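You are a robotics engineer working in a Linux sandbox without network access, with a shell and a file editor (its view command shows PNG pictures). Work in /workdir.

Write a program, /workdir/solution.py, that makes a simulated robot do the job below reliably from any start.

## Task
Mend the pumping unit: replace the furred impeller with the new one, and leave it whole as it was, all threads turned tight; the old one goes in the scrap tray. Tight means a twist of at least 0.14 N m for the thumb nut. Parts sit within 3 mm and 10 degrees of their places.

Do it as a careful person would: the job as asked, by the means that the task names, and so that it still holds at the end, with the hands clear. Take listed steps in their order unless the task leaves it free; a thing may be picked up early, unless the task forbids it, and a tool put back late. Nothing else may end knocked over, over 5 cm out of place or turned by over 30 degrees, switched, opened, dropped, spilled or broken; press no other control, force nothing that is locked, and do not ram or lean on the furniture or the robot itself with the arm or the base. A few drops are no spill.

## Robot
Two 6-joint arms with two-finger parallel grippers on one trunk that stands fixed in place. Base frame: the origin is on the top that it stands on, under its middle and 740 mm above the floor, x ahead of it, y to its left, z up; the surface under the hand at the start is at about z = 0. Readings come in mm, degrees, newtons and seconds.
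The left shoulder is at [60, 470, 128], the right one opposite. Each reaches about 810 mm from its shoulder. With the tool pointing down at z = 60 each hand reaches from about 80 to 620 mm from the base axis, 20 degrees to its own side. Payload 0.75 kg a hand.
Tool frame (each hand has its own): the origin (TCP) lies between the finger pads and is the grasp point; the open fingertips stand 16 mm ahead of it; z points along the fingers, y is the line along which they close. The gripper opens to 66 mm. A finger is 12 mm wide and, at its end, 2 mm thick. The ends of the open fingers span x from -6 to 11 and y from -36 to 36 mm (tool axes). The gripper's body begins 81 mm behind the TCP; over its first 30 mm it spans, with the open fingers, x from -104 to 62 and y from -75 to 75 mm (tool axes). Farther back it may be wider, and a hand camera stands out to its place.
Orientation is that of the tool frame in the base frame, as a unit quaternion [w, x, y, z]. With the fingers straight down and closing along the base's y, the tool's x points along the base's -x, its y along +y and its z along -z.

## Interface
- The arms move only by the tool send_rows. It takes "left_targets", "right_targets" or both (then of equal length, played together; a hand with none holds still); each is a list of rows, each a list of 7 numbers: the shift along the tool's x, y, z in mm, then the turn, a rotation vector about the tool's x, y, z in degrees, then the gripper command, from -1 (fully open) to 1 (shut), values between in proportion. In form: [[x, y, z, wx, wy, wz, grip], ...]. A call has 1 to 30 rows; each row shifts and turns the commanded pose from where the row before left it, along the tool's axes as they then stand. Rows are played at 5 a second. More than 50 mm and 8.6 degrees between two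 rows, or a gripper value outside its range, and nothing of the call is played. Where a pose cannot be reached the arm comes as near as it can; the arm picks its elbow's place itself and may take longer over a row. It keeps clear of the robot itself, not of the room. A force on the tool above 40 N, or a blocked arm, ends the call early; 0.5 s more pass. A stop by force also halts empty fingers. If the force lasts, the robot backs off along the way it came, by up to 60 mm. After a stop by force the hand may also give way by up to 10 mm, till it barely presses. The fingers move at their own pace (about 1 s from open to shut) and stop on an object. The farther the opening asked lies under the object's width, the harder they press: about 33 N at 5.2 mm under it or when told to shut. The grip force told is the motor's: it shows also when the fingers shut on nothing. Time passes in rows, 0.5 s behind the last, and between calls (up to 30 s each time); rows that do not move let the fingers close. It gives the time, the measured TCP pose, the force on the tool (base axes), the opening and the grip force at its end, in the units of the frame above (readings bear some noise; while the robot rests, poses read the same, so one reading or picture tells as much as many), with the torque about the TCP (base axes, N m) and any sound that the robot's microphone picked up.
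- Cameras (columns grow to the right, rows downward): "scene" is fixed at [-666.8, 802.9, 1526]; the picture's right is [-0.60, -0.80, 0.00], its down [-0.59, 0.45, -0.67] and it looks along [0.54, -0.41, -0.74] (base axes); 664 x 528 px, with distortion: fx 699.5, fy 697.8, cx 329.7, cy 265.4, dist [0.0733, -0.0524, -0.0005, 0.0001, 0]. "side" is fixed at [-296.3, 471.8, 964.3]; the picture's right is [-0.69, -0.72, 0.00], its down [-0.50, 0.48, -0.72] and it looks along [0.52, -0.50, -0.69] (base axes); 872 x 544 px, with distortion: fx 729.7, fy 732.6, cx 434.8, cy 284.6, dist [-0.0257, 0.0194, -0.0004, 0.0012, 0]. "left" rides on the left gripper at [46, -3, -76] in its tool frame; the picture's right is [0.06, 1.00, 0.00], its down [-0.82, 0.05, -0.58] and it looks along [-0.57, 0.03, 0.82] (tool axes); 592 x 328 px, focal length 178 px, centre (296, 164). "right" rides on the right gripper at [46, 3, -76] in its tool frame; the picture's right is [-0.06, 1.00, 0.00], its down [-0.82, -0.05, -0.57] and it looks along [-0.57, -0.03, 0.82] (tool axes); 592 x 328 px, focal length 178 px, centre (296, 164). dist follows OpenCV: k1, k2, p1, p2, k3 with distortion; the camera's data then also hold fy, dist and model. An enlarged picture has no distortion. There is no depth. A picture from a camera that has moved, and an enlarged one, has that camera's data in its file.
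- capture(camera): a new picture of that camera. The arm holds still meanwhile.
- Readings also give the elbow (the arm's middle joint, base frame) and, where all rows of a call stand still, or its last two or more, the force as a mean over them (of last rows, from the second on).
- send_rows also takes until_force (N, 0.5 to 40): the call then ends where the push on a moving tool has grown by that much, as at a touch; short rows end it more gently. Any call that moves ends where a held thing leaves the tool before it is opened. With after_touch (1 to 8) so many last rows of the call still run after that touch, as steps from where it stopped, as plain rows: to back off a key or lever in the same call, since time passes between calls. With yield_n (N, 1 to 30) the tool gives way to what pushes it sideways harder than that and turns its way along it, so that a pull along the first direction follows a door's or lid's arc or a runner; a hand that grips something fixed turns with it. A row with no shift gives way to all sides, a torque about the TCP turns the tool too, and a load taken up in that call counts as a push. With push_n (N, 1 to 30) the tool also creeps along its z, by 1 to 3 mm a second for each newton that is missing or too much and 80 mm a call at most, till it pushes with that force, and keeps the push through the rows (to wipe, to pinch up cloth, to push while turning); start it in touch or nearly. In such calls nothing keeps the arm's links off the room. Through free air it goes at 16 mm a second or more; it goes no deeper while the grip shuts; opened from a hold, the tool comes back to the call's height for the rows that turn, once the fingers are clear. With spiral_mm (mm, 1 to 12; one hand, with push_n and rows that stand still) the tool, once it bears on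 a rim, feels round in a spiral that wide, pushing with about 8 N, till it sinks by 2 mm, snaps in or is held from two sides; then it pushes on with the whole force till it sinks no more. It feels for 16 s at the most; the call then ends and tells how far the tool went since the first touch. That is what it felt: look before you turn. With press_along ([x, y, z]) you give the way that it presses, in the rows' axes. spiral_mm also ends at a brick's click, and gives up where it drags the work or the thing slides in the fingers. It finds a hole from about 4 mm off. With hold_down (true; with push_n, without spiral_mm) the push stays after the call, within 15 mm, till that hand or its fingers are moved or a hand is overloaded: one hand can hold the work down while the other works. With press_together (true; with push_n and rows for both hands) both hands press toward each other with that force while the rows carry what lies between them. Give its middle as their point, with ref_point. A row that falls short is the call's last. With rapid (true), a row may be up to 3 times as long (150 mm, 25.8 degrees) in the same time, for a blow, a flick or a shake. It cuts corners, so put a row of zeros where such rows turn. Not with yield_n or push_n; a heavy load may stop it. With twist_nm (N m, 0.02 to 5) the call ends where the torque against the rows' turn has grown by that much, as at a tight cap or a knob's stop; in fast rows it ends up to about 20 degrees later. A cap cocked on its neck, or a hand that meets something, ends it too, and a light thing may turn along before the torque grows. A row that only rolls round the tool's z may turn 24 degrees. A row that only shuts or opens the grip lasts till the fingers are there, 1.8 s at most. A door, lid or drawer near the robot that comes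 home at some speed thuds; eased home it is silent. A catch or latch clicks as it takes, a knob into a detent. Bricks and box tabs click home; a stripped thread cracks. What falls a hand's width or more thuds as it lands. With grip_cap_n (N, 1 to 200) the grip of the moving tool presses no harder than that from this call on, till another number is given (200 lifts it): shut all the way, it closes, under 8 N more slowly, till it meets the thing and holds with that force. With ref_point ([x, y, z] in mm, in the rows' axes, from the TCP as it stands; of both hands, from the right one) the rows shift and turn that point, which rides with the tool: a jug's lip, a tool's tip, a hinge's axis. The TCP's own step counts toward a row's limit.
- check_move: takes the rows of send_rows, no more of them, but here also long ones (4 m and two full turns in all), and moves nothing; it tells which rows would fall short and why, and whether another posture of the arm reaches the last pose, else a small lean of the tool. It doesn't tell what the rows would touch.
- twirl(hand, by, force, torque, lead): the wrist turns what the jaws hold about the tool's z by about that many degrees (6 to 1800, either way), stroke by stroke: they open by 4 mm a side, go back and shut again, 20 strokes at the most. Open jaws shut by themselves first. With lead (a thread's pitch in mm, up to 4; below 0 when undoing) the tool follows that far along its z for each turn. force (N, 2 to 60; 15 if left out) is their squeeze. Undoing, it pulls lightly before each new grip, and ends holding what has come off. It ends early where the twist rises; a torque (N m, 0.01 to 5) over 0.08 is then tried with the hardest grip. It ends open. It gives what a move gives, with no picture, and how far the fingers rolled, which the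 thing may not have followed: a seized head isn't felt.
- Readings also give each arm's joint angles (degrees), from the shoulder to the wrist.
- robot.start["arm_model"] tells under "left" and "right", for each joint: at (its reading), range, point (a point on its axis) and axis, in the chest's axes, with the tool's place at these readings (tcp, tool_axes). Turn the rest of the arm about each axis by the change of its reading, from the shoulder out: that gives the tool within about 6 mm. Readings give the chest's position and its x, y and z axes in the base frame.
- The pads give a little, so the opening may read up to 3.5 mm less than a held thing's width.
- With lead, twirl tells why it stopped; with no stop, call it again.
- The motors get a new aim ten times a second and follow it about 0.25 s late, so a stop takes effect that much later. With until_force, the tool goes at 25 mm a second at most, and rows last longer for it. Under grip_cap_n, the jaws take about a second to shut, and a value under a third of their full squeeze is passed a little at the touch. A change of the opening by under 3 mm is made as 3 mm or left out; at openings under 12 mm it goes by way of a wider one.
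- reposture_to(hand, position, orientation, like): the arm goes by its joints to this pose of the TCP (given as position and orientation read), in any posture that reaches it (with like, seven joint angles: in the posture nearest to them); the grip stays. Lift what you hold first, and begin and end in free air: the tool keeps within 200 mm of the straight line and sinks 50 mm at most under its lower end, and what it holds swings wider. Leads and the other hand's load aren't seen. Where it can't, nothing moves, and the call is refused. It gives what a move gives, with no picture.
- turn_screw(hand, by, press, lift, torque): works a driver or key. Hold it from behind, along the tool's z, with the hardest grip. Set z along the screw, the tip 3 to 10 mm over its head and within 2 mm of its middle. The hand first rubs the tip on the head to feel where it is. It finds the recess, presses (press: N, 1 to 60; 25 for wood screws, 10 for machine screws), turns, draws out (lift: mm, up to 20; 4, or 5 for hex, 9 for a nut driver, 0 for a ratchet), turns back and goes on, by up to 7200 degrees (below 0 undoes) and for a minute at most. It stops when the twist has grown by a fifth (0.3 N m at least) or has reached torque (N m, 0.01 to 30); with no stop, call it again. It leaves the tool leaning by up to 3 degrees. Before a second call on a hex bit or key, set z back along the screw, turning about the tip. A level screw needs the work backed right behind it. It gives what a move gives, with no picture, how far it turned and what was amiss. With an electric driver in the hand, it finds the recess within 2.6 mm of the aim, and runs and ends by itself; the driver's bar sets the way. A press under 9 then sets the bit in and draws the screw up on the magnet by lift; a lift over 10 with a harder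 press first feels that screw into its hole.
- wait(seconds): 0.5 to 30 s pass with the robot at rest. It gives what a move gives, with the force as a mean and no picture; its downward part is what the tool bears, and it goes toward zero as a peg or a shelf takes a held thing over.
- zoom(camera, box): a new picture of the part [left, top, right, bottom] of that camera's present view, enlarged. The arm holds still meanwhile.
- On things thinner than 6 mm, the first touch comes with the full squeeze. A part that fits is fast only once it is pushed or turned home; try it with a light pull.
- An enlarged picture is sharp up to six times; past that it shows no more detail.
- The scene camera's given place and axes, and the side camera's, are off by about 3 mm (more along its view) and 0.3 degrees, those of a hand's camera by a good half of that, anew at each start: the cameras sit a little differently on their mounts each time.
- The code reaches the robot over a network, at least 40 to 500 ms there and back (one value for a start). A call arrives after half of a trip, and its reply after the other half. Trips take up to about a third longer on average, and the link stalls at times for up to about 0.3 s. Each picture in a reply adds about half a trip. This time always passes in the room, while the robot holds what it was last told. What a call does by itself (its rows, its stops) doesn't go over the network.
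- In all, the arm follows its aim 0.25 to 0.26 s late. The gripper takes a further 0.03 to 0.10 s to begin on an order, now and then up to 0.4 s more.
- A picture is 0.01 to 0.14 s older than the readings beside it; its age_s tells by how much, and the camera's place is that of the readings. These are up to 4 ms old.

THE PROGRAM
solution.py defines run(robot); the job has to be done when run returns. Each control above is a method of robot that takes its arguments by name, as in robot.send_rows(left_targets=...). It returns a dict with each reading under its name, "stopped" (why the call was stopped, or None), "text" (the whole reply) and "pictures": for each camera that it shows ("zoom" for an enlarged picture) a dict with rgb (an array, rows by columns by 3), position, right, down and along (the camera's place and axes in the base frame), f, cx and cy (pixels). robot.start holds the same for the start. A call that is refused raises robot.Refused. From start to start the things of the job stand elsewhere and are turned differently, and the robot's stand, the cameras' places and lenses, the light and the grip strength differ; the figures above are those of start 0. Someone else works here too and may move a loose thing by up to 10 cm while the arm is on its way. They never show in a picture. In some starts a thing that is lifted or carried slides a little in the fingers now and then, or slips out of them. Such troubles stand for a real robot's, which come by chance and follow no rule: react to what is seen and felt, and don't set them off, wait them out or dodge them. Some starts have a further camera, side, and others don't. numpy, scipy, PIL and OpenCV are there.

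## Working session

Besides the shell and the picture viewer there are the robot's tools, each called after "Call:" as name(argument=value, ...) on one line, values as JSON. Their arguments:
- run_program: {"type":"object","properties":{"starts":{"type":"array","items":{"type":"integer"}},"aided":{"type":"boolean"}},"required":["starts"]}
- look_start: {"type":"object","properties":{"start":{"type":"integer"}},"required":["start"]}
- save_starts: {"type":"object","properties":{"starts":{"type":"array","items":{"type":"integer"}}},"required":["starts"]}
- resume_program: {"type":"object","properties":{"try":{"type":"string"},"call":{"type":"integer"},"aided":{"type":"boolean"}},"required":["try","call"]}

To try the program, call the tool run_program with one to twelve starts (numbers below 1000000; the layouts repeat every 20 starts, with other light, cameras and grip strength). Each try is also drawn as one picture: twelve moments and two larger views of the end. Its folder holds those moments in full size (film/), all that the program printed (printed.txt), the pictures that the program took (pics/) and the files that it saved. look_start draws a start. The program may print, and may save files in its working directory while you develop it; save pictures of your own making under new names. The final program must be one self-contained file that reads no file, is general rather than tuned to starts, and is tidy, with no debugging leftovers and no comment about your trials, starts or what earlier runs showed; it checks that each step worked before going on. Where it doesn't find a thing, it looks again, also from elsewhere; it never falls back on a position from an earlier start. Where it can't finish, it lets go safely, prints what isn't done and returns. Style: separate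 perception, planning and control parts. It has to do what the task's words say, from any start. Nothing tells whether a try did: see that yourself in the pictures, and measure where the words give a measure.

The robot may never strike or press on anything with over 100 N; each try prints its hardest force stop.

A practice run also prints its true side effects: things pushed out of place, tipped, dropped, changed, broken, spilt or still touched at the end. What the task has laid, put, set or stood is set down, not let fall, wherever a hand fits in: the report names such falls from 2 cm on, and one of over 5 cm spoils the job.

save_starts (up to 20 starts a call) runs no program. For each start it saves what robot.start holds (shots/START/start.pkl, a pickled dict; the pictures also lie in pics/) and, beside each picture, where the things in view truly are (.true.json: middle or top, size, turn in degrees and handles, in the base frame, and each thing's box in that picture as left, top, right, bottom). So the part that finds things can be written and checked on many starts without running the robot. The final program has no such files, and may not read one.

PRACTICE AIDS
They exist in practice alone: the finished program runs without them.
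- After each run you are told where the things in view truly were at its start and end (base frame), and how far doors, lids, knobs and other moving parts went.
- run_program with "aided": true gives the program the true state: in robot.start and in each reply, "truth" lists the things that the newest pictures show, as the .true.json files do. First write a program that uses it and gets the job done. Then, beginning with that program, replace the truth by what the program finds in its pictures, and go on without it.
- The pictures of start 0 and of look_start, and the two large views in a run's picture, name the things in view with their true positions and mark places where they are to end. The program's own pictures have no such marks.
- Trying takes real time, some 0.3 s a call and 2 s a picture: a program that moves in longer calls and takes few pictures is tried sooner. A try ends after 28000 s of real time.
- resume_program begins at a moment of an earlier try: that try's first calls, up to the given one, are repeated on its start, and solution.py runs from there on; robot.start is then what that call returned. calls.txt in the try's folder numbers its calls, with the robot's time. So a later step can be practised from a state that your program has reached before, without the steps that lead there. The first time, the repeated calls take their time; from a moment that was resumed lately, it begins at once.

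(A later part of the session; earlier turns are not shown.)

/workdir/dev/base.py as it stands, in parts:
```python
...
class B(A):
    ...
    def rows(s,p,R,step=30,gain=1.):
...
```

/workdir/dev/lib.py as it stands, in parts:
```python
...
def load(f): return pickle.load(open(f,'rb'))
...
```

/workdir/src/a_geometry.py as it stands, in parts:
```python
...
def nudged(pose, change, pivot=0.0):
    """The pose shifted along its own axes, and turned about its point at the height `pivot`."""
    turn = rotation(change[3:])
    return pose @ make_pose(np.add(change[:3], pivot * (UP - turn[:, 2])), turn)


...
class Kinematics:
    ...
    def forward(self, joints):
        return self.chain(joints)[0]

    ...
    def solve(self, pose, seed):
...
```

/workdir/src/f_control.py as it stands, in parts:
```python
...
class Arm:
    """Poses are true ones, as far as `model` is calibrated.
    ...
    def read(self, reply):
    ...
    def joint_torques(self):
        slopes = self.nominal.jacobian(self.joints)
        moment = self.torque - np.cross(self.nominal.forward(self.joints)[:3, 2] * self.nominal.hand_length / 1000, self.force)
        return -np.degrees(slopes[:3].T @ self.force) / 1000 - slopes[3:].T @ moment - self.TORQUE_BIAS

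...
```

```bash
cd /workdir; cat > dev/t9.py <<'E'
exec(open('/workdir/dev/lib.py').read())
d=load(glob.glob(f'/workdir/runs/{sys.argv[1]}*/rec.pkl')[0]); rec=d['rec']; st=rec[0][2]; h=sys.argv[2]
class R: start={**st,'pictures':{c:{**p,'rgb':cv2.imdecode(p['rgb'],1)} for c,p in st['pictures'].items()}}
a=Arm(R,h); cmd=a.nominal.forward(a.aim); qc=a.aim; rows=[]
for n,(name,k,r) in enumerate(rec):
    if name!='send_rows' or h+'_targets' not in k: continue
    for row in k[h+'_targets']: cmd=nudged(cmd,row[:6])
    qc=a.nominal.solve(cmd,qc); a.aim=qc; q0=a.joints; a.read(r)
    if r['stopped']: cmd=a.nominal.forward(a.joints)
    rows.append(np.r_[n,qc-a.joints,a.joint_torques(),a.joints-q0])
    if int(sys.argv[3])<=n<int(sys.argv[4]): print(n,'lead',qc-a.joints,'tau',a.joint_torques(),'dq',a.joints-q0,'drift',(qc-a.joints-a.GIVE*a.joint_torques())[[1,2,4]])
np.save('/tmp/lead.npy',rows)
E
python3 dev/t9.py 030 right 0 130 | cut -c1-200
```

```text
1 lead [ 0.12  0.04  0.07 -0.08 -0.14  0.08] tau [-0.17  0.73 -0.4   0.09  0.19 -0.03] dq [-0.12  0.01 -0.05  0.08  0.14 -0.08] drift [-0.38  0.2  -0.25]
2 lead [ 1.15 -0.57  0.38 -0.38 -0.35  0.95] tau [-0.09 -0.88  1.19  0.08 -0.19 -0.03] dq [-36.8  -13.84  22.1    0.74  -9.15 -36.52] drift [-0.05 -0.   -0.24]
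15 lead [-0.25  0.62 -0.52  0.24 -0.2  -0.08] tau [ 0.14  1.24 -1.18 -0.06  0.19  0.01] dq [ 69.98  30.49 -26.49  -1.42  -2.97   1.65] drift [-0.1  -0.14 -0.3 ]
17 lead [-0.22  0.39 -0.81  0.39 -0.19 -0.3 ] tau [ 0.14  1.1  -1.13 -0.08 -0.2   0.03] dq [  1.06  15.56 -11.39  -1.5   -6.06   0.84] drift [-0.25 -0.45 -0.08]
19 lead [-0.18 -0.25  0.34  0.67 -0.68 -0.25] tau [ 0.24  1.45 -0.8   0.05  0.22 -0.04] dq [ -0.07  13.58 -15.07   0.02   1.32  -0.28] drift [-1.09  0.59 -0.8 ]
21 lead [ 0.36 -0.85  0.35  0.19 -0.15  0.52] tau [-0.22 -1.09  1.31  0.05  0.21 -0.02] dq [-34.04 -41.99  45.82   1.37  -4.17  -1.52] drift [-0.21 -0.07 -0.26]
24 lead [ 0.11  0.02  0.02  0.11 -0.15  0.11] tau [ 0.21  1.35 -0.99 -0.07  0.19  0.03] dq [ 13.76  25.56 -30.18  -1.16   5.02   1.86] drift [-0.77  0.34 -0.25]
27 lead [ 0.11 -0.08  0.19  0.11 -0.22  0.21] tau [-0.03  0.9  -0.19  0.05 -0.19  0.02] dq [ 0.01  0.1  -0.17  0.    0.08 -0.1 ] drift [-0.6   0.26 -0.12]
28 lead [ 0.05 -0.41  0.75  0.34 -0.78  0.08] tau [ 0.07  1.61 -0.18 -0.06  0.19  0.  ] dq [ 20.66  26.83 -30.74  -0.3    4.01  -0.16] drift [-1.34  0.81 -0.88]
29 lead [-0.32 -2.26  0.83  0.57 -0.62 -0.  ] tau [-0.   -1.85  0.8   0.02 -0.19 -0.03] dq [ 0.02 -3.66 13.36  0.1  -9.7  -0.01] drift [-1.19  0.58 -0.52]
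30 lead [-0.52 -1.81  0.09  0.54 -0.09 -0.24] tau [-0.21 -1.26  0.25 -0.08  0.17  0.02] dq [-0.03 -0.45  0.75  0.04 -0.04  0.24] drift [-1.08  0.01 -0.18]
31 lead [-0.35 -1.7   0.03  0.54 -0.55 -0.19] tau [-0.08 -1.32 -0.76  0.06 -0.05 -0.02] dq [-0.38 -0.1   0.06  0.    0.03 -0.06] drift [-0.94  0.28 -0.52]
32 lead [-0.19 -1.66  0.08  0.52 -0.47 -0.25] tau [ 0.01 -1.03 -0.35  0.04 -0.17 -0.02] dq [-0.04 -0.05 -0.05  0.02 -0.48  0.07] drift [-1.06  0.19 -0.38]
33 lead [-0.06 -1.58 -0.28  0.39  0.28 -0.27] tau [ 0.07 -1.46  0.79  0.04 -0.21  0.04] dq [-0.02 -0.08  0.36  0.13 -0.5   0.02] drift [-0.73 -0.53  0.39]
34 lead [-0.2  -1.48 -0.45  0.52  0.13 -0.14] tau [-0.03 -1.69 -0.3  -0.2  -0.25  0.01] dq [ 0.14 -0.1   0.17 -0.12  0.16 -0.13] drift [-0.5  -0.35  0.26]
35 lead [-0.2  -1.48 -0.45  0.52  0.13 -0.14] tau [ 0.24 -2.36 -0.18 -0.25 -0.23  0.  ] dq [0. 0. 0. 0. 0. 0.] drift [-0.11 -0.39  0.25]
36 lead [-0.15 -0.19 -0.25  0.5  -0.28 -0.12] tau [ 0.08  1.55 -0.75 -0.04  0.17 -0.02] dq [-0.05  0.99 -2.93  0.    2.77 -0.04] drift [-1.09 -0.01 -0.37]
37 lead [-0.15 -0.97  1.59  0.55 -1.07  0.01] tau [ 0.21  1.2  -0.2  -0.01 -0.15  0.01] dq [  0.11   4.2  -17.07  -0.11  10.32  -0.08] drift [-1.67  1.65 -0.99]
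38 lead [-0.24 -3.52  2.92  0.54 -1.9  -0.04] tau [-0.07 -2.01 -0.36  0.01  0.07 -0.  ] dq [ 0.05 -3.75  1.72  0.02 -3.32  0.05] drift [-2.36  3.03 -1.93]
39 lead [-0.07 -1.52  0.71  0.41 -0.35  0.04] tau [ 0.1  -1.56  0.97 -0.04 -0.02  0.03] dq [  2.96 -42.08  59.68   0.16 -11.55   2.62] drift [-0.62  0.4  -0.34]
40 lead [-0.18  0.46  0.21  0.47 -0.14 -0.65] tau [ 0.2   1.15  1.14 -0.05 -0.19 -0.02] dq [  0.56   5.23  29.95  -0.25 -34.25   1.18] drift [-0.21 -0.16 -0.04]
42 lead [-0.41  0.73 -0.16  0.73  0.04 -1.06] tau [-0.05  1.24  1.12 -0.   -0.16 -0.04] dq [ 0.03  3.07  3.04 -0.1  -5.54 -0.13] drift [ 0.01 -0.52  0.13]
43 lead [-0.49  1.27  0.12  0.94 -0.68 -1.14] tau [-0.28  5.53  2.    0.15  0.17 -0.01] dq [-0.16  0.46  0.01 -0.01 -0.47 -0.3 ] drift [-1.94 -0.52 -0.77]
44 lead [-0.18 -0.34 -0.47  0.39 -0.2  -0.54] tau [ 0.07 -0.41 -0.61 -0.05  0.08 -0.02] dq [-0.13 -0.   -0.08  0.26  0.34 -0.44] drift [-0.11 -0.28 -0.25]
45 lead [-0.19 -0.34 -0.43  0.39 -0.25 -0.54] tau [ 0.12 -0.44 -0.47 -0.06  0.11 -0.01] dq [ 0.01 -0.   -0.04  0.    0.04  0.  ] drift [-0.09 -0.28 -0.3 ]
46 lead [-0.23 -1.1  -0.8   0.49  0.1  -0.16] tau [ 0.1  -1.46 -1.38  0.06  0.16  0.05] dq [-0.05 -2.83 -3.22  0.06  6.52 -0.79] drift [-0.25 -0.36  0.01]
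47 lead [-0.21 -1.02 -0.78  0.31 -0.02 -0.15] tau [ 0.12 -1.33 -1.4   0.07  0.22  0.02] dq [-0.02 -0.07 -0.02  0.18  0.11 -0.01] drift [-0.25 -0.33 -0.13]
48 lead [-0.35 -1.33  0.31  0.16 -0.7  -0.12] tau [-0.17 -1.19 -1.24  0.07  0.22 -0.03] dq [ -0.09  -5.16 -19.85   0.27  24.93   0.02] drift [-0.65  0.71 -0.82]
49 lead [-0.21 -0.14 -0.23  0.28  0.06 -0.1 ] tau [-0.13  1.66 -0.4   0.07  0.22  0.01] dq [ -3.52  42.1  -58.88  -0.36  15.65  -2.31] drift [-1.1  -0.1  -0.06]
50 lead [-0.1  -2.32  0.42  0.47 -0.36 -0.07] tau [ 0.07 -2.2   0.52  0.07 -0.19  0.02] dq [ 0.14 -0.86  4.26  0.01 -2.82  0.15] drift [-1.04  0.25 -0.26]
51 lead [-0.07 -2.23  0.4   0.52 -0.36 -0.32] tau [ 0.28 -2.17  0.8   0.05 -0.2  -0.02] dq [ 0.11 -2.29  9.17 -0.01 -7.54  0.03] drift [-0.97  0.15 -0.25]
52 lead [-0.03 -2.26  0.74  0.41 -0.61 -0.37] tau [ 0.11 -1.75  0.68  0.1  -0.2   0.02] dq [-0.03 -0.01  0.45  0.16 -0.42 -0.1 ] drift [-1.25  0.52 -0.51]
53 lead [-0.02 -2.31  0.84  0.27 -0.64 -0.28] tau [ 0.08 -1.88  0.76  0.03 -0.23 -0.03] dq [ 0.03 -0.14  0.28 -0.06 -0.24 -0.13] drift [-1.22  0.6  -0.51]
54 lead [-0.16 -1.8   0.38  0.17 -0.21 -0.25] tau [ 0.15 -1.03  0.19 -0.07  0.1   0.  ] dq [ 0.15  0.    0.53  0.06 -0.43  0.17] drift [-1.2   0.32 -0.26]
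55 lead [-0.36 -1.74  0.32  0.17 -0.23 -0.26] tau [-0.03 -1.12  0.36 -0.03 -0.   -0.01] dq [ 0.   -0.06  0.06 -0.   -0.    0.  ] drift [-1.08  0.2  -0.23]
56 lead [-0.38 -1.62  0.18  0.24 -0.27 -0.28] tau [-0.27 -0.97  0.08 -0.06  0.1  -0.01] dq [-0.13 -0.11  0.14 -0.06 -0.12  0.02] drift [-1.06  0.16 -0.33]
57 lead [-0.36 -1.69  0.31  0.33 -0.4  -0.25] tau [-0.2  -1.65 -0.09  0.01 -0.08 -0.04] dq [-0.02  0.06 -0.13 -0.09  0.13 -0.03] drift [-0.73  0.34 -0.36]
58 lead [-0.36 -1.69  0.31  0.33 -0.4  -0.25] tau [-0.22 -1.6  -0.09 -0.06 -0.09 -0.02] dq [0. 0. 0. 0. 0. 0.] drift [-0.76  0.34 -0.35]
59 lead [-0.37 -1.47 -0.22  0.34 -0.18 -0.06] tau [-0.54 -2.89 -3.67  0.13  0.3   0.04] dq [ 0.02  0.99 -1.69 -0.01  1.68 -0.18] drift [ 0.21  0.95 -0.34]
60 lead [-0.39 -2.25  0.68  0.35 -1.18  0.03] tau [-0.52 -1.7  -0.24  0.11 -0.26  0.1 ] dq [ 0.01 -0.01  0.02 -0.   -0.01  0.01] drift [-1.26  0.76 -1.04]
61 lead [-0.43 -2.33  0.39  0.4  -1.01  0.25] tau [-0.49 -1.17  0.72  0.09 -0.4   0.1 ] dq [ 0.01 -0.7   1.2  -0.04 -1.17 -0.12] drift [-1.66  0.16 -0.79]
62 lead [-0.46 -2.7   0.62  0.44 -1.34  0.43] tau [-0.5  -2.09 -0.38  0.14 -0.3   0.12] dq [ 0.    0.   -0.02 -0.    0.02 -0.  ] drift [-1.49  0.74 -1.18]
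63 lead [-0.44 -2.85  0.42  0.36 -1.26  0.22] tau [-0.55 -2.65 -0.15  0.31 -0.41  0.09] dq [-0.05 -0.22  0.37  0.12 -0.37  0.39] drift [-1.31  0.47 -1.03]
64 lead [-0.38 -2.71 -0.22  0.17 -0.71  0.19] tau [-0.81 -3.23 -0.34  0.27 -0.33  0.13] dq [-0.06 -0.37  0.62  0.15 -0.63 -0.03] drift [-0.84 -0.11 -0.53]
65 lead [-0.33 -2.34 -0.05  0.29 -0.42 -0.05] tau [-0.09 -2.01 -1.16 -0.08  0.18  0.  ] dq [-0.01 -0.38 -0.59 -0.25  0.02  0.21] drift [-1.18  0.32 -0.51]
66 lead [-0.12  0.14 -0.48  0.48 -0.13 -0.14] tau [ 0.27  1.49 -0.94 -0.02  0.19 -0.02] dq [ 0.01  0.95 -3.57 -0.07  3.92 -0.37] drift [-0.73 -0.18 -0.23]
67 lead [-0.12  0.65 -1.57  0.42  0.67  0.04] tau [-0.25  1.53 -0.37  0.06  0.16 -0.03] dq [ -0.03   3.66 -15.     0.04  11.11  -0.25] drift [-0.24 -1.45  0.58]
68 lead [-0.15 -1.73  0.4   0.41 -0.5  -0.1 ] tau [ 0.26 -1.64  1.09 -0.04 -0.12  0.03] dq [ 13.73 -25.99  40.07  -0.12 -14.21 103.64] drift [-0.77  0.06 -0.43]
69 lead [-0.06  0.09  0.84  0.54 -0.72 -0.04] tau [-0.04  1.27  1.08 -0.07 -0.21 -0.05] dq [ -0.15   7.29  25.56   0.14 -32.65  -0.31] drift [-0.65  0.5  -0.61]
71 lead [ 0.15  0.21  0.44  0.44 -0.48 -0.28] tau [ 0.14  1.49  1.18  0.    0.   -0.01] dq [ 0.53  2.82  3.16 -0.83 -5.69  1.39] drift [-0.65  0.06 -0.48]
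72 lead [ 0.15  0.73  0.35  0.65 -0.95 -0.29] tau [ 0.51  4.29  2.22 -0.16 -0.5  -0.  ] dq [-0.01  0.28  0.16 -0.01 -0.44 -0.22] drift [-1.76 -0.36 -0.68]
73 lead [ 0.01 -0.98 -0.08  0.48 -0.3  -0.25] tau [-0.23 -0.42  0.6   0.07 -0.02  0.04] dq [ 0.03 -0.06  0.11 -0.01 -0.16  0.04] drift [-0.74 -0.27 -0.28]
74 lead [ 0.08 -0.96 -0.07  0.33 -0.3  -0.1 ] tau [-0.17 -0.55 -0.06  0.05 -0.03  0.02] dq [-0.07 -0.01 -0.    0.14  0.   -0.15] drift [-0.64 -0.06 -0.29]
75 lead [-0.06 -1.69 -0.62  0.64  0.   -0.42] tau [-0.08 -1.76 -1.26  0.07  0.23  0.05] dq [ 0.11 -3.27 -1.77 -0.1   5.28  0.06] drift [-0.67 -0.21 -0.12]
76 lead [ 0.   -1.57 -0.42  0.37 -0.29 -0.21] tau [-0.11 -1.52 -1.03  0.03  0.18  0.01] dq [-0.07 -0.12 -0.19  0.27  0.29 -0.21] drift [-0.69 -0.09 -0.39]
77 lead [-0.27 -1.11 -1.16  0.46  0.09 -0.13] tau [-0.15 -1.2  -1.12  0.09  0.22 -0.02] dq [  0.07  -7.89 -22.84   0.2   30.61  -0.53] drift [-0.41 -0.8  -0.03]
78 lead [-0.42  0.46 -0.93  0.28  0.15 -0.25] tau [-0.13  1.55 -0.53 -0.04  0.2  -0.  ] dq [ -13.94   25.99  -40.82    1.1    14.53 -103.34] drift [-0.44 -0.76  0.04]
79 lead [-0.29 -1.88  0.06  0.15 -0.29 -0.31] tau [-0.02 -2.12  0.62 -0.03 -0.2  -0.02] dq [-0.26 -1.58  7.61 -0.53 -5.23 -0.08] drift [-0.65 -0.14 -0.18]
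81 lead [-0.15 -1.81 -0.38  0.28 -0.    0.52] tau [-0.19 -2.34  0.55 -0.   -0.19  0.02] dq [ -0.13  -0.17   0.61  -0.11  -0.44 158.33] drift [-0.45 -0.55  0.1 ]
82 lead [ 0.08 -1.9   0.1   0.23 -0.5   0.39] tau [-0.12 -2.22  0.72  0.06 -0.21  0.01] dq [ 0.   -1.31  6.42 -0.02 -5.47  0.34] drift [-0.61 -0.13 -0.38]
83 lead [ 0.2  -1.67 -0.22  0.17 -0.29  0.32] tau [ 0.09 -1.77  0.35  0.03 -0.08  0.03] dq [ 0.06 -0.22  0.32  0.06 -0.25  0.07] drift [-0.65 -0.34 -0.25]
84 lead [ 0.15 -1.67 -0.17  0.17 -0.54  0.16] tau [ 0.26 -1.22 -0.41  0.05 -0.03  0.01] dq [ 0.17  0.   -0.06 -0.    0.06  0.17] drift [-0.96 -0.04 -0.52]
85 lead [ 0.05 -1.68 -0.03  0.2  -0.28  0.13] tau [ 0.25 -1.74  0.57  0.01 -0.21  0.02] dq [ 0.02  0.01 -0.14 -0.03 -0.49  0.02] drift [-0.67 -0.21 -0.17]
86 lead [-0.04 -1.54 -0.29  0.16  0.31  0.11] tau [ 0.16 -1.53  0.67 -0.08  0.12  0.  ] dq [ 0.02 -0.14  0.26  0.05 -0.01  0.02] drift [-0.65 -0.5   0.25]
87 lead [-0.05 -0.96 -0.25  0.07  0.29  0.06] tau [ 0.01 -0.72  0.93  0.04  0.1  -0.02] dq [-0.04 -0.15  0.72  0.01 -0.57 -0.34] drift [-0.54 -0.55  0.24]
88 lead [-0.02  0.01 -0.11  0.18 -0.17 -0.1 ] tau [-0.05  1.75 -0.84 -0.06  0.21  0.01] dq [-0.03  0.23 -0.21 -0.18  0.69  0.11] drift [-1.01  0.16 -0.29]
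89 lead [ 0.11 -0.05 -0.05  0.25  0.05  0.14] tau [ 0.29  0.96  0.79  0.02 -0.19 -0.04] dq [ 0.07  0.05 -0.06 -0.07 -0.72 -0.24] drift [-0.6  -0.31  0.15]
90 lead [-0.09 -0.25  0.11  0.45 -0.32 -0.09] tau [ 0.17  1.26  0.19 -0.06  0.21  0.  ] dq [ 0.27  0.2  -0.17 -0.2   0.94  0.23] drift [-0.98  0.05 -0.44]
91 lead [-0.15 -0.26  0.15  0.28 -0.36 -0.04] tau [-0.02  0.96  0.65  0.01 -0.15 -0.  ] dq [-0.07  0.01 -0.03  0.17 -0.43 -0.05] drift [-0.82 -0.06 -0.28]
92 lead [-0.3  -0.24  0.31  0.2  -0.69 -0.06] tau [-0.03  1.45 -0.37  0.06  0.2  -0.04] dq [ 0.02 -0.02 -0.16  0.08  0.65  0.01] drift [-1.07  0.43 -0.8 ]
93 lead [-0.47 -1.43  0.61  0.46 -0.77 -0.15] tau [-0.12 -0.81  0.58 -0.05 -0.2  -0.02] dq [-0.1  -0.    0.72  0.07 -1.12 -0.06] drift [-0.96  0.42 -0.66]
94 lead [-0.37 -1.38 -0.55  0.32  0.12 -0.13] tau [-0.3  -1.77  0.91 -0.05 -0.21 -0.01] dq [-0.22 -0.05  1.16  0.14 -0.55 -0.03] drift [-0.36 -0.84  0.23]
95 lead [-0.31 -1.3  -0.6   0.37 -0.09 -0.13] tau [-0.14 -1.12 -0.78 -0.07  0.11 -0.  ] dq [ 0.01 -0.08  0.04 -0.05 -0.07  0.01] drift [-0.65 -0.35 -0.15]
96 lead [-0.21 -1.17 -0.73  0.35 -0.01 -0.11] tau [-0.06 -1.22 -0.47  0.09 -0.06 -0.04] dq [-0.04 -0.13  0.13  0.02 -0.51 -0.03] drift [-0.46 -0.58  0.02]
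97 lead [-0.28 -1.25 -0.51  0.2  -0.21 -0.02] tau [-0.13 -1.12 -0.43  0.06 -0.22  0.01] dq [ 0.08  0.08 -0.22  0.15  0.19 -0.08] drift [-0.6  -0.38 -0.09]
98 lead [-0.28 -1.25 -0.51  0.2  -0.21 -0.02] tau [-0.35 -1.   -0.11  0.11 -0.17  0.02] dq [0. 0. 0. 0. 0. 0.] drift [-0.67 -0.48 -0.11]
99 lead [-0.33 -1.24 -0.52  0.1  -0.22 -0.17] tau [-0.76 -0.81 -2.24  0.01  0.28 -0.03] dq [  0.03  -0.01  -0.     0.11   0.03 -29.86] drift [-0.76  0.2  -0.37]
100 lead [-0.22 -1.32 -0.37  0.44 -0.22 -0.57] tau [ 0.08 -1.45 -0.28 -0.15 -0.25 -0.04] dq [  -0.09    0.11   -0.31   -0.39    0.13 -289.04] drift [-0.49 -0.28 -0.08]
101 lead [-0.27 -0.2  -0.85  0.27  0.24  0.13] tau [-0.45  1.72  0.07  0.15  0.2  -0.02] dq [-0.04 -0.11  0.18  0.08 -0.16 -0.18] drift [-1.2  -0.87  0.13]
102 lead [-0.26 -0.29 -0.67  0.28 -0.03 -0.01] tau [-0.26  0.04 -0.94  0.02  0.2   0.03] dq [-0.01  0.08 -0.18 -0.    0.26  0.13] drift [-0.31 -0.37 -0.14]
103 lead [-0.2  -0.21 -0.28  0.3   0.2   0.19] tau [ 0.14  0.67  0.46  0.   -0.2  -0.  ] dq [ -0.06  -0.09  -0.36   0.01  -0.24 319.41] drift [-0.59 -0.43  0.31]
104 lead [-0.03  0.02 -0.58  0.27  0.15  0.26] tau [ 0.24  1.46 -0.84 -0.07  0.2   0.02] dq [ 0.    0.08 -1.44 -0.03  2.13  0.11] drift [-0.83 -0.31  0.04]
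105 lead [-0.05 -0.41  0.53  0.36 -0.73  0.29] tau [ 0.26  1.67 -0.89 -0.06  0.17  0.05] dq [ 0.16  0.43 -1.12 -0.1   0.48 -0.03] drift [-1.38  0.82 -0.82]
106 lead [ 0.04 -0.44  0.29  0.27 -0.36  0.31] tau [ 0.23  0.54  0.99 -0.06 -0.16  0.03] dq [-0.03  0.03  0.25  0.1  -0.07 -0.02] drift [-0.76 -0.03 -0.27]
107 lead [-0.08 -0.42  0.23  0.39 -0.52  0.33] tau [ 0.21  1.17 -0.33 -0.07  0.15 -0.01] dq [ 0.17 -0.02  0.05 -0.12  0.53 -0.02] drift [-1.1   0.34 -0.6 ]
108 lead [-0.23 -0.45  0.27  0.38 -0.74  0.31] tau [ 0.09  0.83  0.05  0.04 -0.17 -0.03] dq [ 0.02  0.03 -0.03  0.01 -0.26  0.02] drift [-0.94  0.25 -0.65]
109 lead [-0.34 -2.48  0.97  0.56 -0.8  -0.06] tau [-0.08 -2.    0.86  0.03 -0.21  0.02] dq [-0.03 -0.36  1.17  0.02 -1.58  0.5 ] drift [-1.32  0.69 -0.69]
110 lead [-0.09 -2.09  0.31  0.2  -0.18  0.21] tau [-0.35 -1.73  0.15  0.05  0.2  -0.  ] dq [-0.3  -0.39  0.66  0.36 -0.07 -0.27] drift [-1.09  0.26 -0.29]
111 lead [-0.11 -2.02  0.22  0.34 -0.22  0.28] tau [ 0.14 -1.5   0.22  0.1   0.16 -0.01] dq [ 0.09 -0.07  0.08 -0.14 -0.33 -0.08] drift [-1.15  0.15 -0.3 ]
112 lead [-0.15 -2.04  0.28  0.19 -0.31  0.23] tau [-0.04 -2.05 -0.39 -0.02 -0.21 -0.01] dq [ 0.04  0.02 -0.06  0.15  0.1   0.05] drift [-0.86  0.4  -0.2 ]
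113 lead [-0.14 -2.06  0.32  0.19 -0.34  0.24] tau [-0.14 -2.17 -0.37 -0.04 -0.23 -0.  ] dq [-0.01  0.01 -0.04  0.    0.03 -0.01] drift [-0.8   0.43 -0.22]
114 lead [-0.13 -1.93  0.09  0.33 -0.1  -0.52] tau [ 0.04 -3.25 -1.48  0.02  0.31 -0.03] dq [   0.01   -0.11    0.05   -0.18   -0.08 -319.29] drift [-0.04  0.56 -0.27]
115 lead [-0.18 -0.96  0.04  0.3  -0.26  0.19] tau [ 0.34 -0.2  -1.19  0.    0.3  -0.03] dq [-0.01  0.01 -0.02  0.    0.01 -0.01] drift [-0.84  0.42 -0.42]
116 lead [-0.16 -0.9   0.25  0.3  -0.69  0.22] tau [ 0.12 -0.31 -1.54  0.01  0.19  0.01] dq [-0.02 -0.06 -0.21 -0.    0.43 -0.03] drift [-0.73  0.75 -0.79]
117 lead [-0.14 -0.91  0.23  0.25 -0.42  0.22] tau [ 0.14 -0.05  0.56  0.    0.16  0.02] dq [ -0.03  -0.01   0.05   0.08  -0.28 319.26] drift [-0.88  0.05 -0.51]
118 lead [-0.1   0.48 -0.65  0.29  0.02  0.29] tau [ 0.14  1.54 -0.95 -0.06  0.18  0.  ] dq [ 0.14  0.01 -0.58 -0.26  0.57  0.1 ] drift [-0.42 -0.35 -0.07]
119 lead [-0.2   0.46  0.13  0.31 -0.35 -0.06] tau [ 0.07  1.59  1.11 -0.08 -0.18  0.01] dq [-0.    0.39  0.1   0.19 -0.06  0.35] drift [-0.46 -0.22 -0.25]
120 lead [-0.34  0.17  0.36  0.27 -0.61 -0.43] tau [-0.22  1.53  0.51 -0.03 -0.12 -0.02] dq [ 0.05  0.21 -0.08 -0.16  0.08  0.03] drift [-0.72  0.2  -0.55]
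121 lead [-0.33  0.21  0.2   0.27 -0.49 -0.43] tau [-0.05  2.43  0.72 -0.07  0.16 -0.02] dq [-0.   -0.04  0.16  0.   -0.12  0.  ] drift [-1.2  -0.03 -0.57]
122 lead [-0.33  0.18  0.26  0.27 -0.51 -0.42] tau [-0.32  2.52  0.55 -0.08  0.04 -0.04] dq [-0.01  0.04 -0.06  0.    0.03 -0.01] drift [-1.29  0.08 -0.53]
123 lead [-0.29  0.    0.55  0.4  -0.72 -0.36] tau [-0.26  2.79  1.09  0.07  0.13 -0.05] dq [  -0.02    0.2    -0.47   -0.17    0.36 -320.52] drift [-1.62  0.2  -0.79]
124 lead [-0.25 -0.55  0.16  0.31 -0.54 -0.34] tau [-0.17  0.5  -0.29  0.12  0.08  0.02] dq [ 0.    0.03 -0.05 -0.    0.02  0.  ] drift [-0.84  0.25 -0.58]
125 lead [-0.24 -0.56  0.2   0.31 -0.57 -0.33] tau [-0.1   0.45 -0.29 -0.   -0.08  0.  ] dq [-0.01  0.01 -0.04  0.    0.03 -0.01] drift [-0.82  0.29 -0.53]
126 lead [-0.2  -0.54  0.25  0.15 -0.54  0.42] tau [-0.17  0.32 -0.14  0.06  0.19 -0.01] dq [ -0.05  -0.04  -0.03   0.18  -0.04 319.31] drift [-0.72  0.3  -0.65]
127 lead [-0.12 -1.99 -0.2   0.35 -0.43  0.13] tau [-0.12 -2.15 -0.63  0.04 -0.2  -0.05] dq [-0.   -0.19  0.18  0.04  0.11  0.32] drift [-0.75  0.01 -0.32]
128 lead [-0.2  -2.1   0.18  0.31 -0.81  0.06] tau [-0.21 -2.04 -1.13  0.03 -0.01 -0.02] dq [ 0.07  0.1  -0.37  0.05  0.37  0.07] drift [-0.91  0.54 -0.8 ]
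129 lead [-0.2  -2.1   0.18  0.31 -0.81  0.06] tau [-0.02 -1.72 -0.85  0.02  0.04  0.02] dq [0. 0. 0. 0. 0. 0.] drift [-1.1   0.45 -0.83]
```

```bash
cd /workdir && ls . src dev runs | head -100 && wc -l src/* && cat src/a_geometry.py
```

```text
.:
__pycache__
dev
pics
runs
shots
solution.py
src
start0

dev:
arm0.py
base.py
build.sh
e1.py
e10.py
e11.py
e12.py
e13.py
e14.py
e15.py
e16.py
e17.py
e18.py
e19.py
e2.py
e20.py
e21.py
e22.py
e23.py
e3.py
e4.py
e5.py
e6.py
e7.py
e8.py
e9.py
gm.py
hooks.py
kin0.py
kin1.py
kin2.py
layouts.py
lib.py
mont.py
plot.py
pnp0.py
seen.pkl
src_old
t0.py
t1.py
t2.py
t3.py
t4.py
t5.py
t6.py
t7.py
t8.py
t9.py
t_fing.py
tri.py

runs:
002_start9
003_start9
004_start0
004_start1
004_start11
004_start2
004_start6
004_start9
005_start9
006_start0
006_start13
007_start0
008_start9
009_start9
010_start9
011_start9
012_start9
013_start9
014_start9
015_start9
016_start9
017_start9
018_start9
019_start9
020_start9
021_start9
022_start9
023_start9
024_start9
025_start9
026_start9
027_start9
028_start13
029_start20
029_start21
029_start22
029_start25
  204 src/a_geometry.py
  278 src/b_edges.py
  162 src/c_models.py
  134 src/d_finding.py
  133 src/e_planning.py
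  219 src/f_control.py
  416 src/g_job.py
 1546 total
"""Replaces the furred impeller of the pumping unit.

The arm nearer to the pump takes off the strainer, the inlet cover, the thumb nut and the old
impeller, and builds the pump up again with the new impeller. The other arm fetches and carries
what lies too far away. The hands' cameras measure the pump, the parts and the arms' own errors.
"""

import copy
import itertools
from dataclasses import dataclass
from functools import partial
from typing import Callable

import cv2
import numpy as np
from scipy import ndimage
from scipy.optimize import least_squares
from scipy.spatial.transform import Rotation


# ----------------------------------------------------------------------------
# Geometry (mm, degrees, newtons; a pose is a 4 x 4 matrix)
# ----------------------------------------------------------------------------

UP = np.array([0.0, 0.0, 1.0])


def rotation(vector):
    return cv2.Rodrigues(np.radians(np.asarray(vector, float)))[0]


def rotation_vector(matrix):
    return Rotation.from_matrix(matrix[:3, :3]).as_rotvec(degrees=True)


def make_pose(position=(0, 0, 0), matrix=None):
    pose = np.eye(4)
    pose[:3, 3] = position
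    if matrix is not None:
        pose[:3, :3] = matrix
    return pose


def pose_from_axes(position, axes):
    return make_pose(position, Rotation.from_matrix(np.array(axes, float).T).as_matrix())


def upright(position, yaw=0.0):
    return make_pose(position, rotation(UP * yaw))


def pointing_down(position, yaw=0.0):
    return make_pose(position, rotation(UP * yaw) @ np.diag([-1.0, 1.0, -1.0]))


def shifted(pose, shift):
    return make_pose(pose[:3, 3] + shift, pose[:3, :3])


def at_height(pose, height):
    return shifted(pose, UP * (height - pose[2, 3]))


def turned(pose, vector):
    """The pose turned about its own origin by a rotation vector in base axes."""
    return make_pose(pose[:3, 3], rotation(vector) @ pose[:3, :3])


def nudged(pose, change, pivot=0.0):
    """The pose shifted along its own axes, and turned about its point at the height `pivot`."""
    turn = rotation(change[3:])
    return pose @ make_pose(np.add(change[:3], pivot * (UP - turn[:, 2])), turn)


def inverse(pose):
    return make_pose(-pose[:3, :3].T @ pose[:3, 3], pose[:3, :3].T)


def transform(pose, points):
    return np.asarray(points, float) @ pose[:3, :3].T + pose[:3, 3]


def difference(goal, pose):
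    """Shift and turn, in base axes, that take pose to goal."""
    return np.r_[goal[:3, 3] - pose[:3, 3], rotation_vector(goal[:3, :3] @ pose[:3, :3].T)]


def yaw_of(pose):
    """Yaw of an upright part or of a tool that points down."""
    return np.degrees(np.arctan2(-pose[0, 1], pose[1, 1]))


def tilt_of(pose):
    return np.degrees(np.arccos(min(1.0, abs(pose[2, 2]))))


def wrap(angle, period=360.0):
    return (angle + period / 2) % period - period / 2


def heading(angle):
    return np.array([np.cos(np.radians(angle)), np.sin(np.radians(angle)), 0.0])


def bearing(start, end):
    return np.degrees(np.arctan2(end[1] - start[1], end[0] - start[0]))


def level_distance(points, point):
    return np.linalg.norm(np.asarray(points)[..., :2] - point[:2], axis=-1)


def steps_within(span, step):
    return np.arange(-int(span / step), int(span / step) + 1) * step


def level_grid(xs, ys):
    return np.stack(np.meshgrid(xs, ys, [0.0], indexing="ij"), -1)[:, :, 0]


class Kinematics:
    """One arm: waist, shoulder, elbow, forearm roll, wrist pitch, wrist roll.

    In both arms the waist counts anticlockwise and the wrist roll clockwise, seen from above.
    """

    JOINTS = [0, 1, 3, 4, 5, 6]

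    def __init__(self, model, chest):
        self.tool = chest @ pose_from_axes(model["tcp"], model["tool_axes"])
        self.points = transform(chest, model["point"])[self.JOINTS]
        axes = np.array(model["axis"], float)[self.JOINTS] @ chest[:3, :3].T
        signs = np.sign([axes[0] @ UP, 1, 1, 1, 1, axes[5] @ self.tool[:3, 2]])
        self.axes = axes * (signs / np.linalg.norm(axes, axis=1))[:, None]
        self.zero = np.array(model["at"], float)[self.JOINTS] * signs
        self.range = np.sort(np.array(model["range"], float)[self.JOINTS] * signs[:, None])
        self.shoulder, elbow, wrist = self.points[[1, 2, 4]]
        self.hand_length = np.linalg.norm(self.tool[:3, 3] - wrist)
        self.stretch = np.linalg.norm(elbow - self.shoulder) + np.linalg.norm(wrist - elbow)

    def corrected(self, shift, offsets=0.0):
        """The same arm, standing elsewhere by `shift`, with joints that read less by `offsets`."""
        other = copy.copy(self)
        other.zero, other.tool = self.zero - offsets, shifted(self.tool, shift)
        other.points, other.shoulder = self.points + shift, self.shoulder + shift
        return other

    def chain(self, joints):
        """The tool's pose, and a point on each joint's axis and its direction."""
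        link, points, axes = np.eye(4), [], []
        for point, axis, angle in zip(self.points, self.axes, joints - self.zero):
            points.append(transform(link, point))
            axes.append(link[:3, :3] @ axis)
            turn = rotation(axis * angle)
            link = link @ make_pose(point - turn @ point, turn)
        return link @ self.tool, np.array(points), np.array(axes)

    def forward(self, joints):
        return self.chain(joints)[0]

    def jacobian(self, joints):
        """Tool shift (mm) and turn (degrees) for each degree of each joint."""
        pose, points, axes = self.chain(joints)
        return np.vstack([np.radians(np.cross(axes, pose[:3, 3] - points).T), axes.T])

    def solve(self, pose, seed):
        joints = np.array(seed, float)
        for _ in range(40):
            error = difference(pose, self.forward(joints))
            if np.abs(error).max() < 1e-3:
                break
            step = np.linalg.lstsq(self.jacobian(joints), error, rcond=1e-6)[0]
            joints += step / max(1.0, np.abs(step[:5]).max() / 20)
        return np.r_[joints[:5], wrap(joints[5])]

    def reaching(self, pose):
        """The joints, elbow up, for a tool that points about down; None if there are none."""
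        if self.spare_reach(pose) < 3:
            return None
        waist = self.outward_yaw(pose[:3, 3])
        joints = self.solve(pose, [waist, 10, 90, 0, 80, wrap(waist - yaw_of(pose))])
        inside = np.all((joints > self.range[:, 0] + 8) & (joints < self.range[:, 1] - 8))
        return joints if inside and np.abs(difference(pose, self.forward(joints))).max() < 0.1 else None

    def wrist(self, pose):
        return pose[:3, 3] - pose[:3, 2] * self.hand_length

    def spare_reach(self, pose):
        return self.stretch - np.linalg.norm(self.wrist(pose) - self.shoulder)

    def outward_yaw(self, point):
        """The tool's yaw above this point with the wrist not rolled."""
        return bearing(self.shoulder, point)

    def within_reach(self, pose, spare=7.0):
        """The pose, with the tool leaning outward if it is too far away otherwise."""
        outward = (pose[:3, 3] - self.shoulder) * [1, 1, 0]
        axis = np.cross(outward, UP) / np.linalg.norm(outward)
        for _ in range(90):
            missing = spare - self.spare_reach(pose)
            if missing < 0.05:
                break
            pose = turned(pose, axis * min(1.0, missing / 3.5))
        return pose
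```

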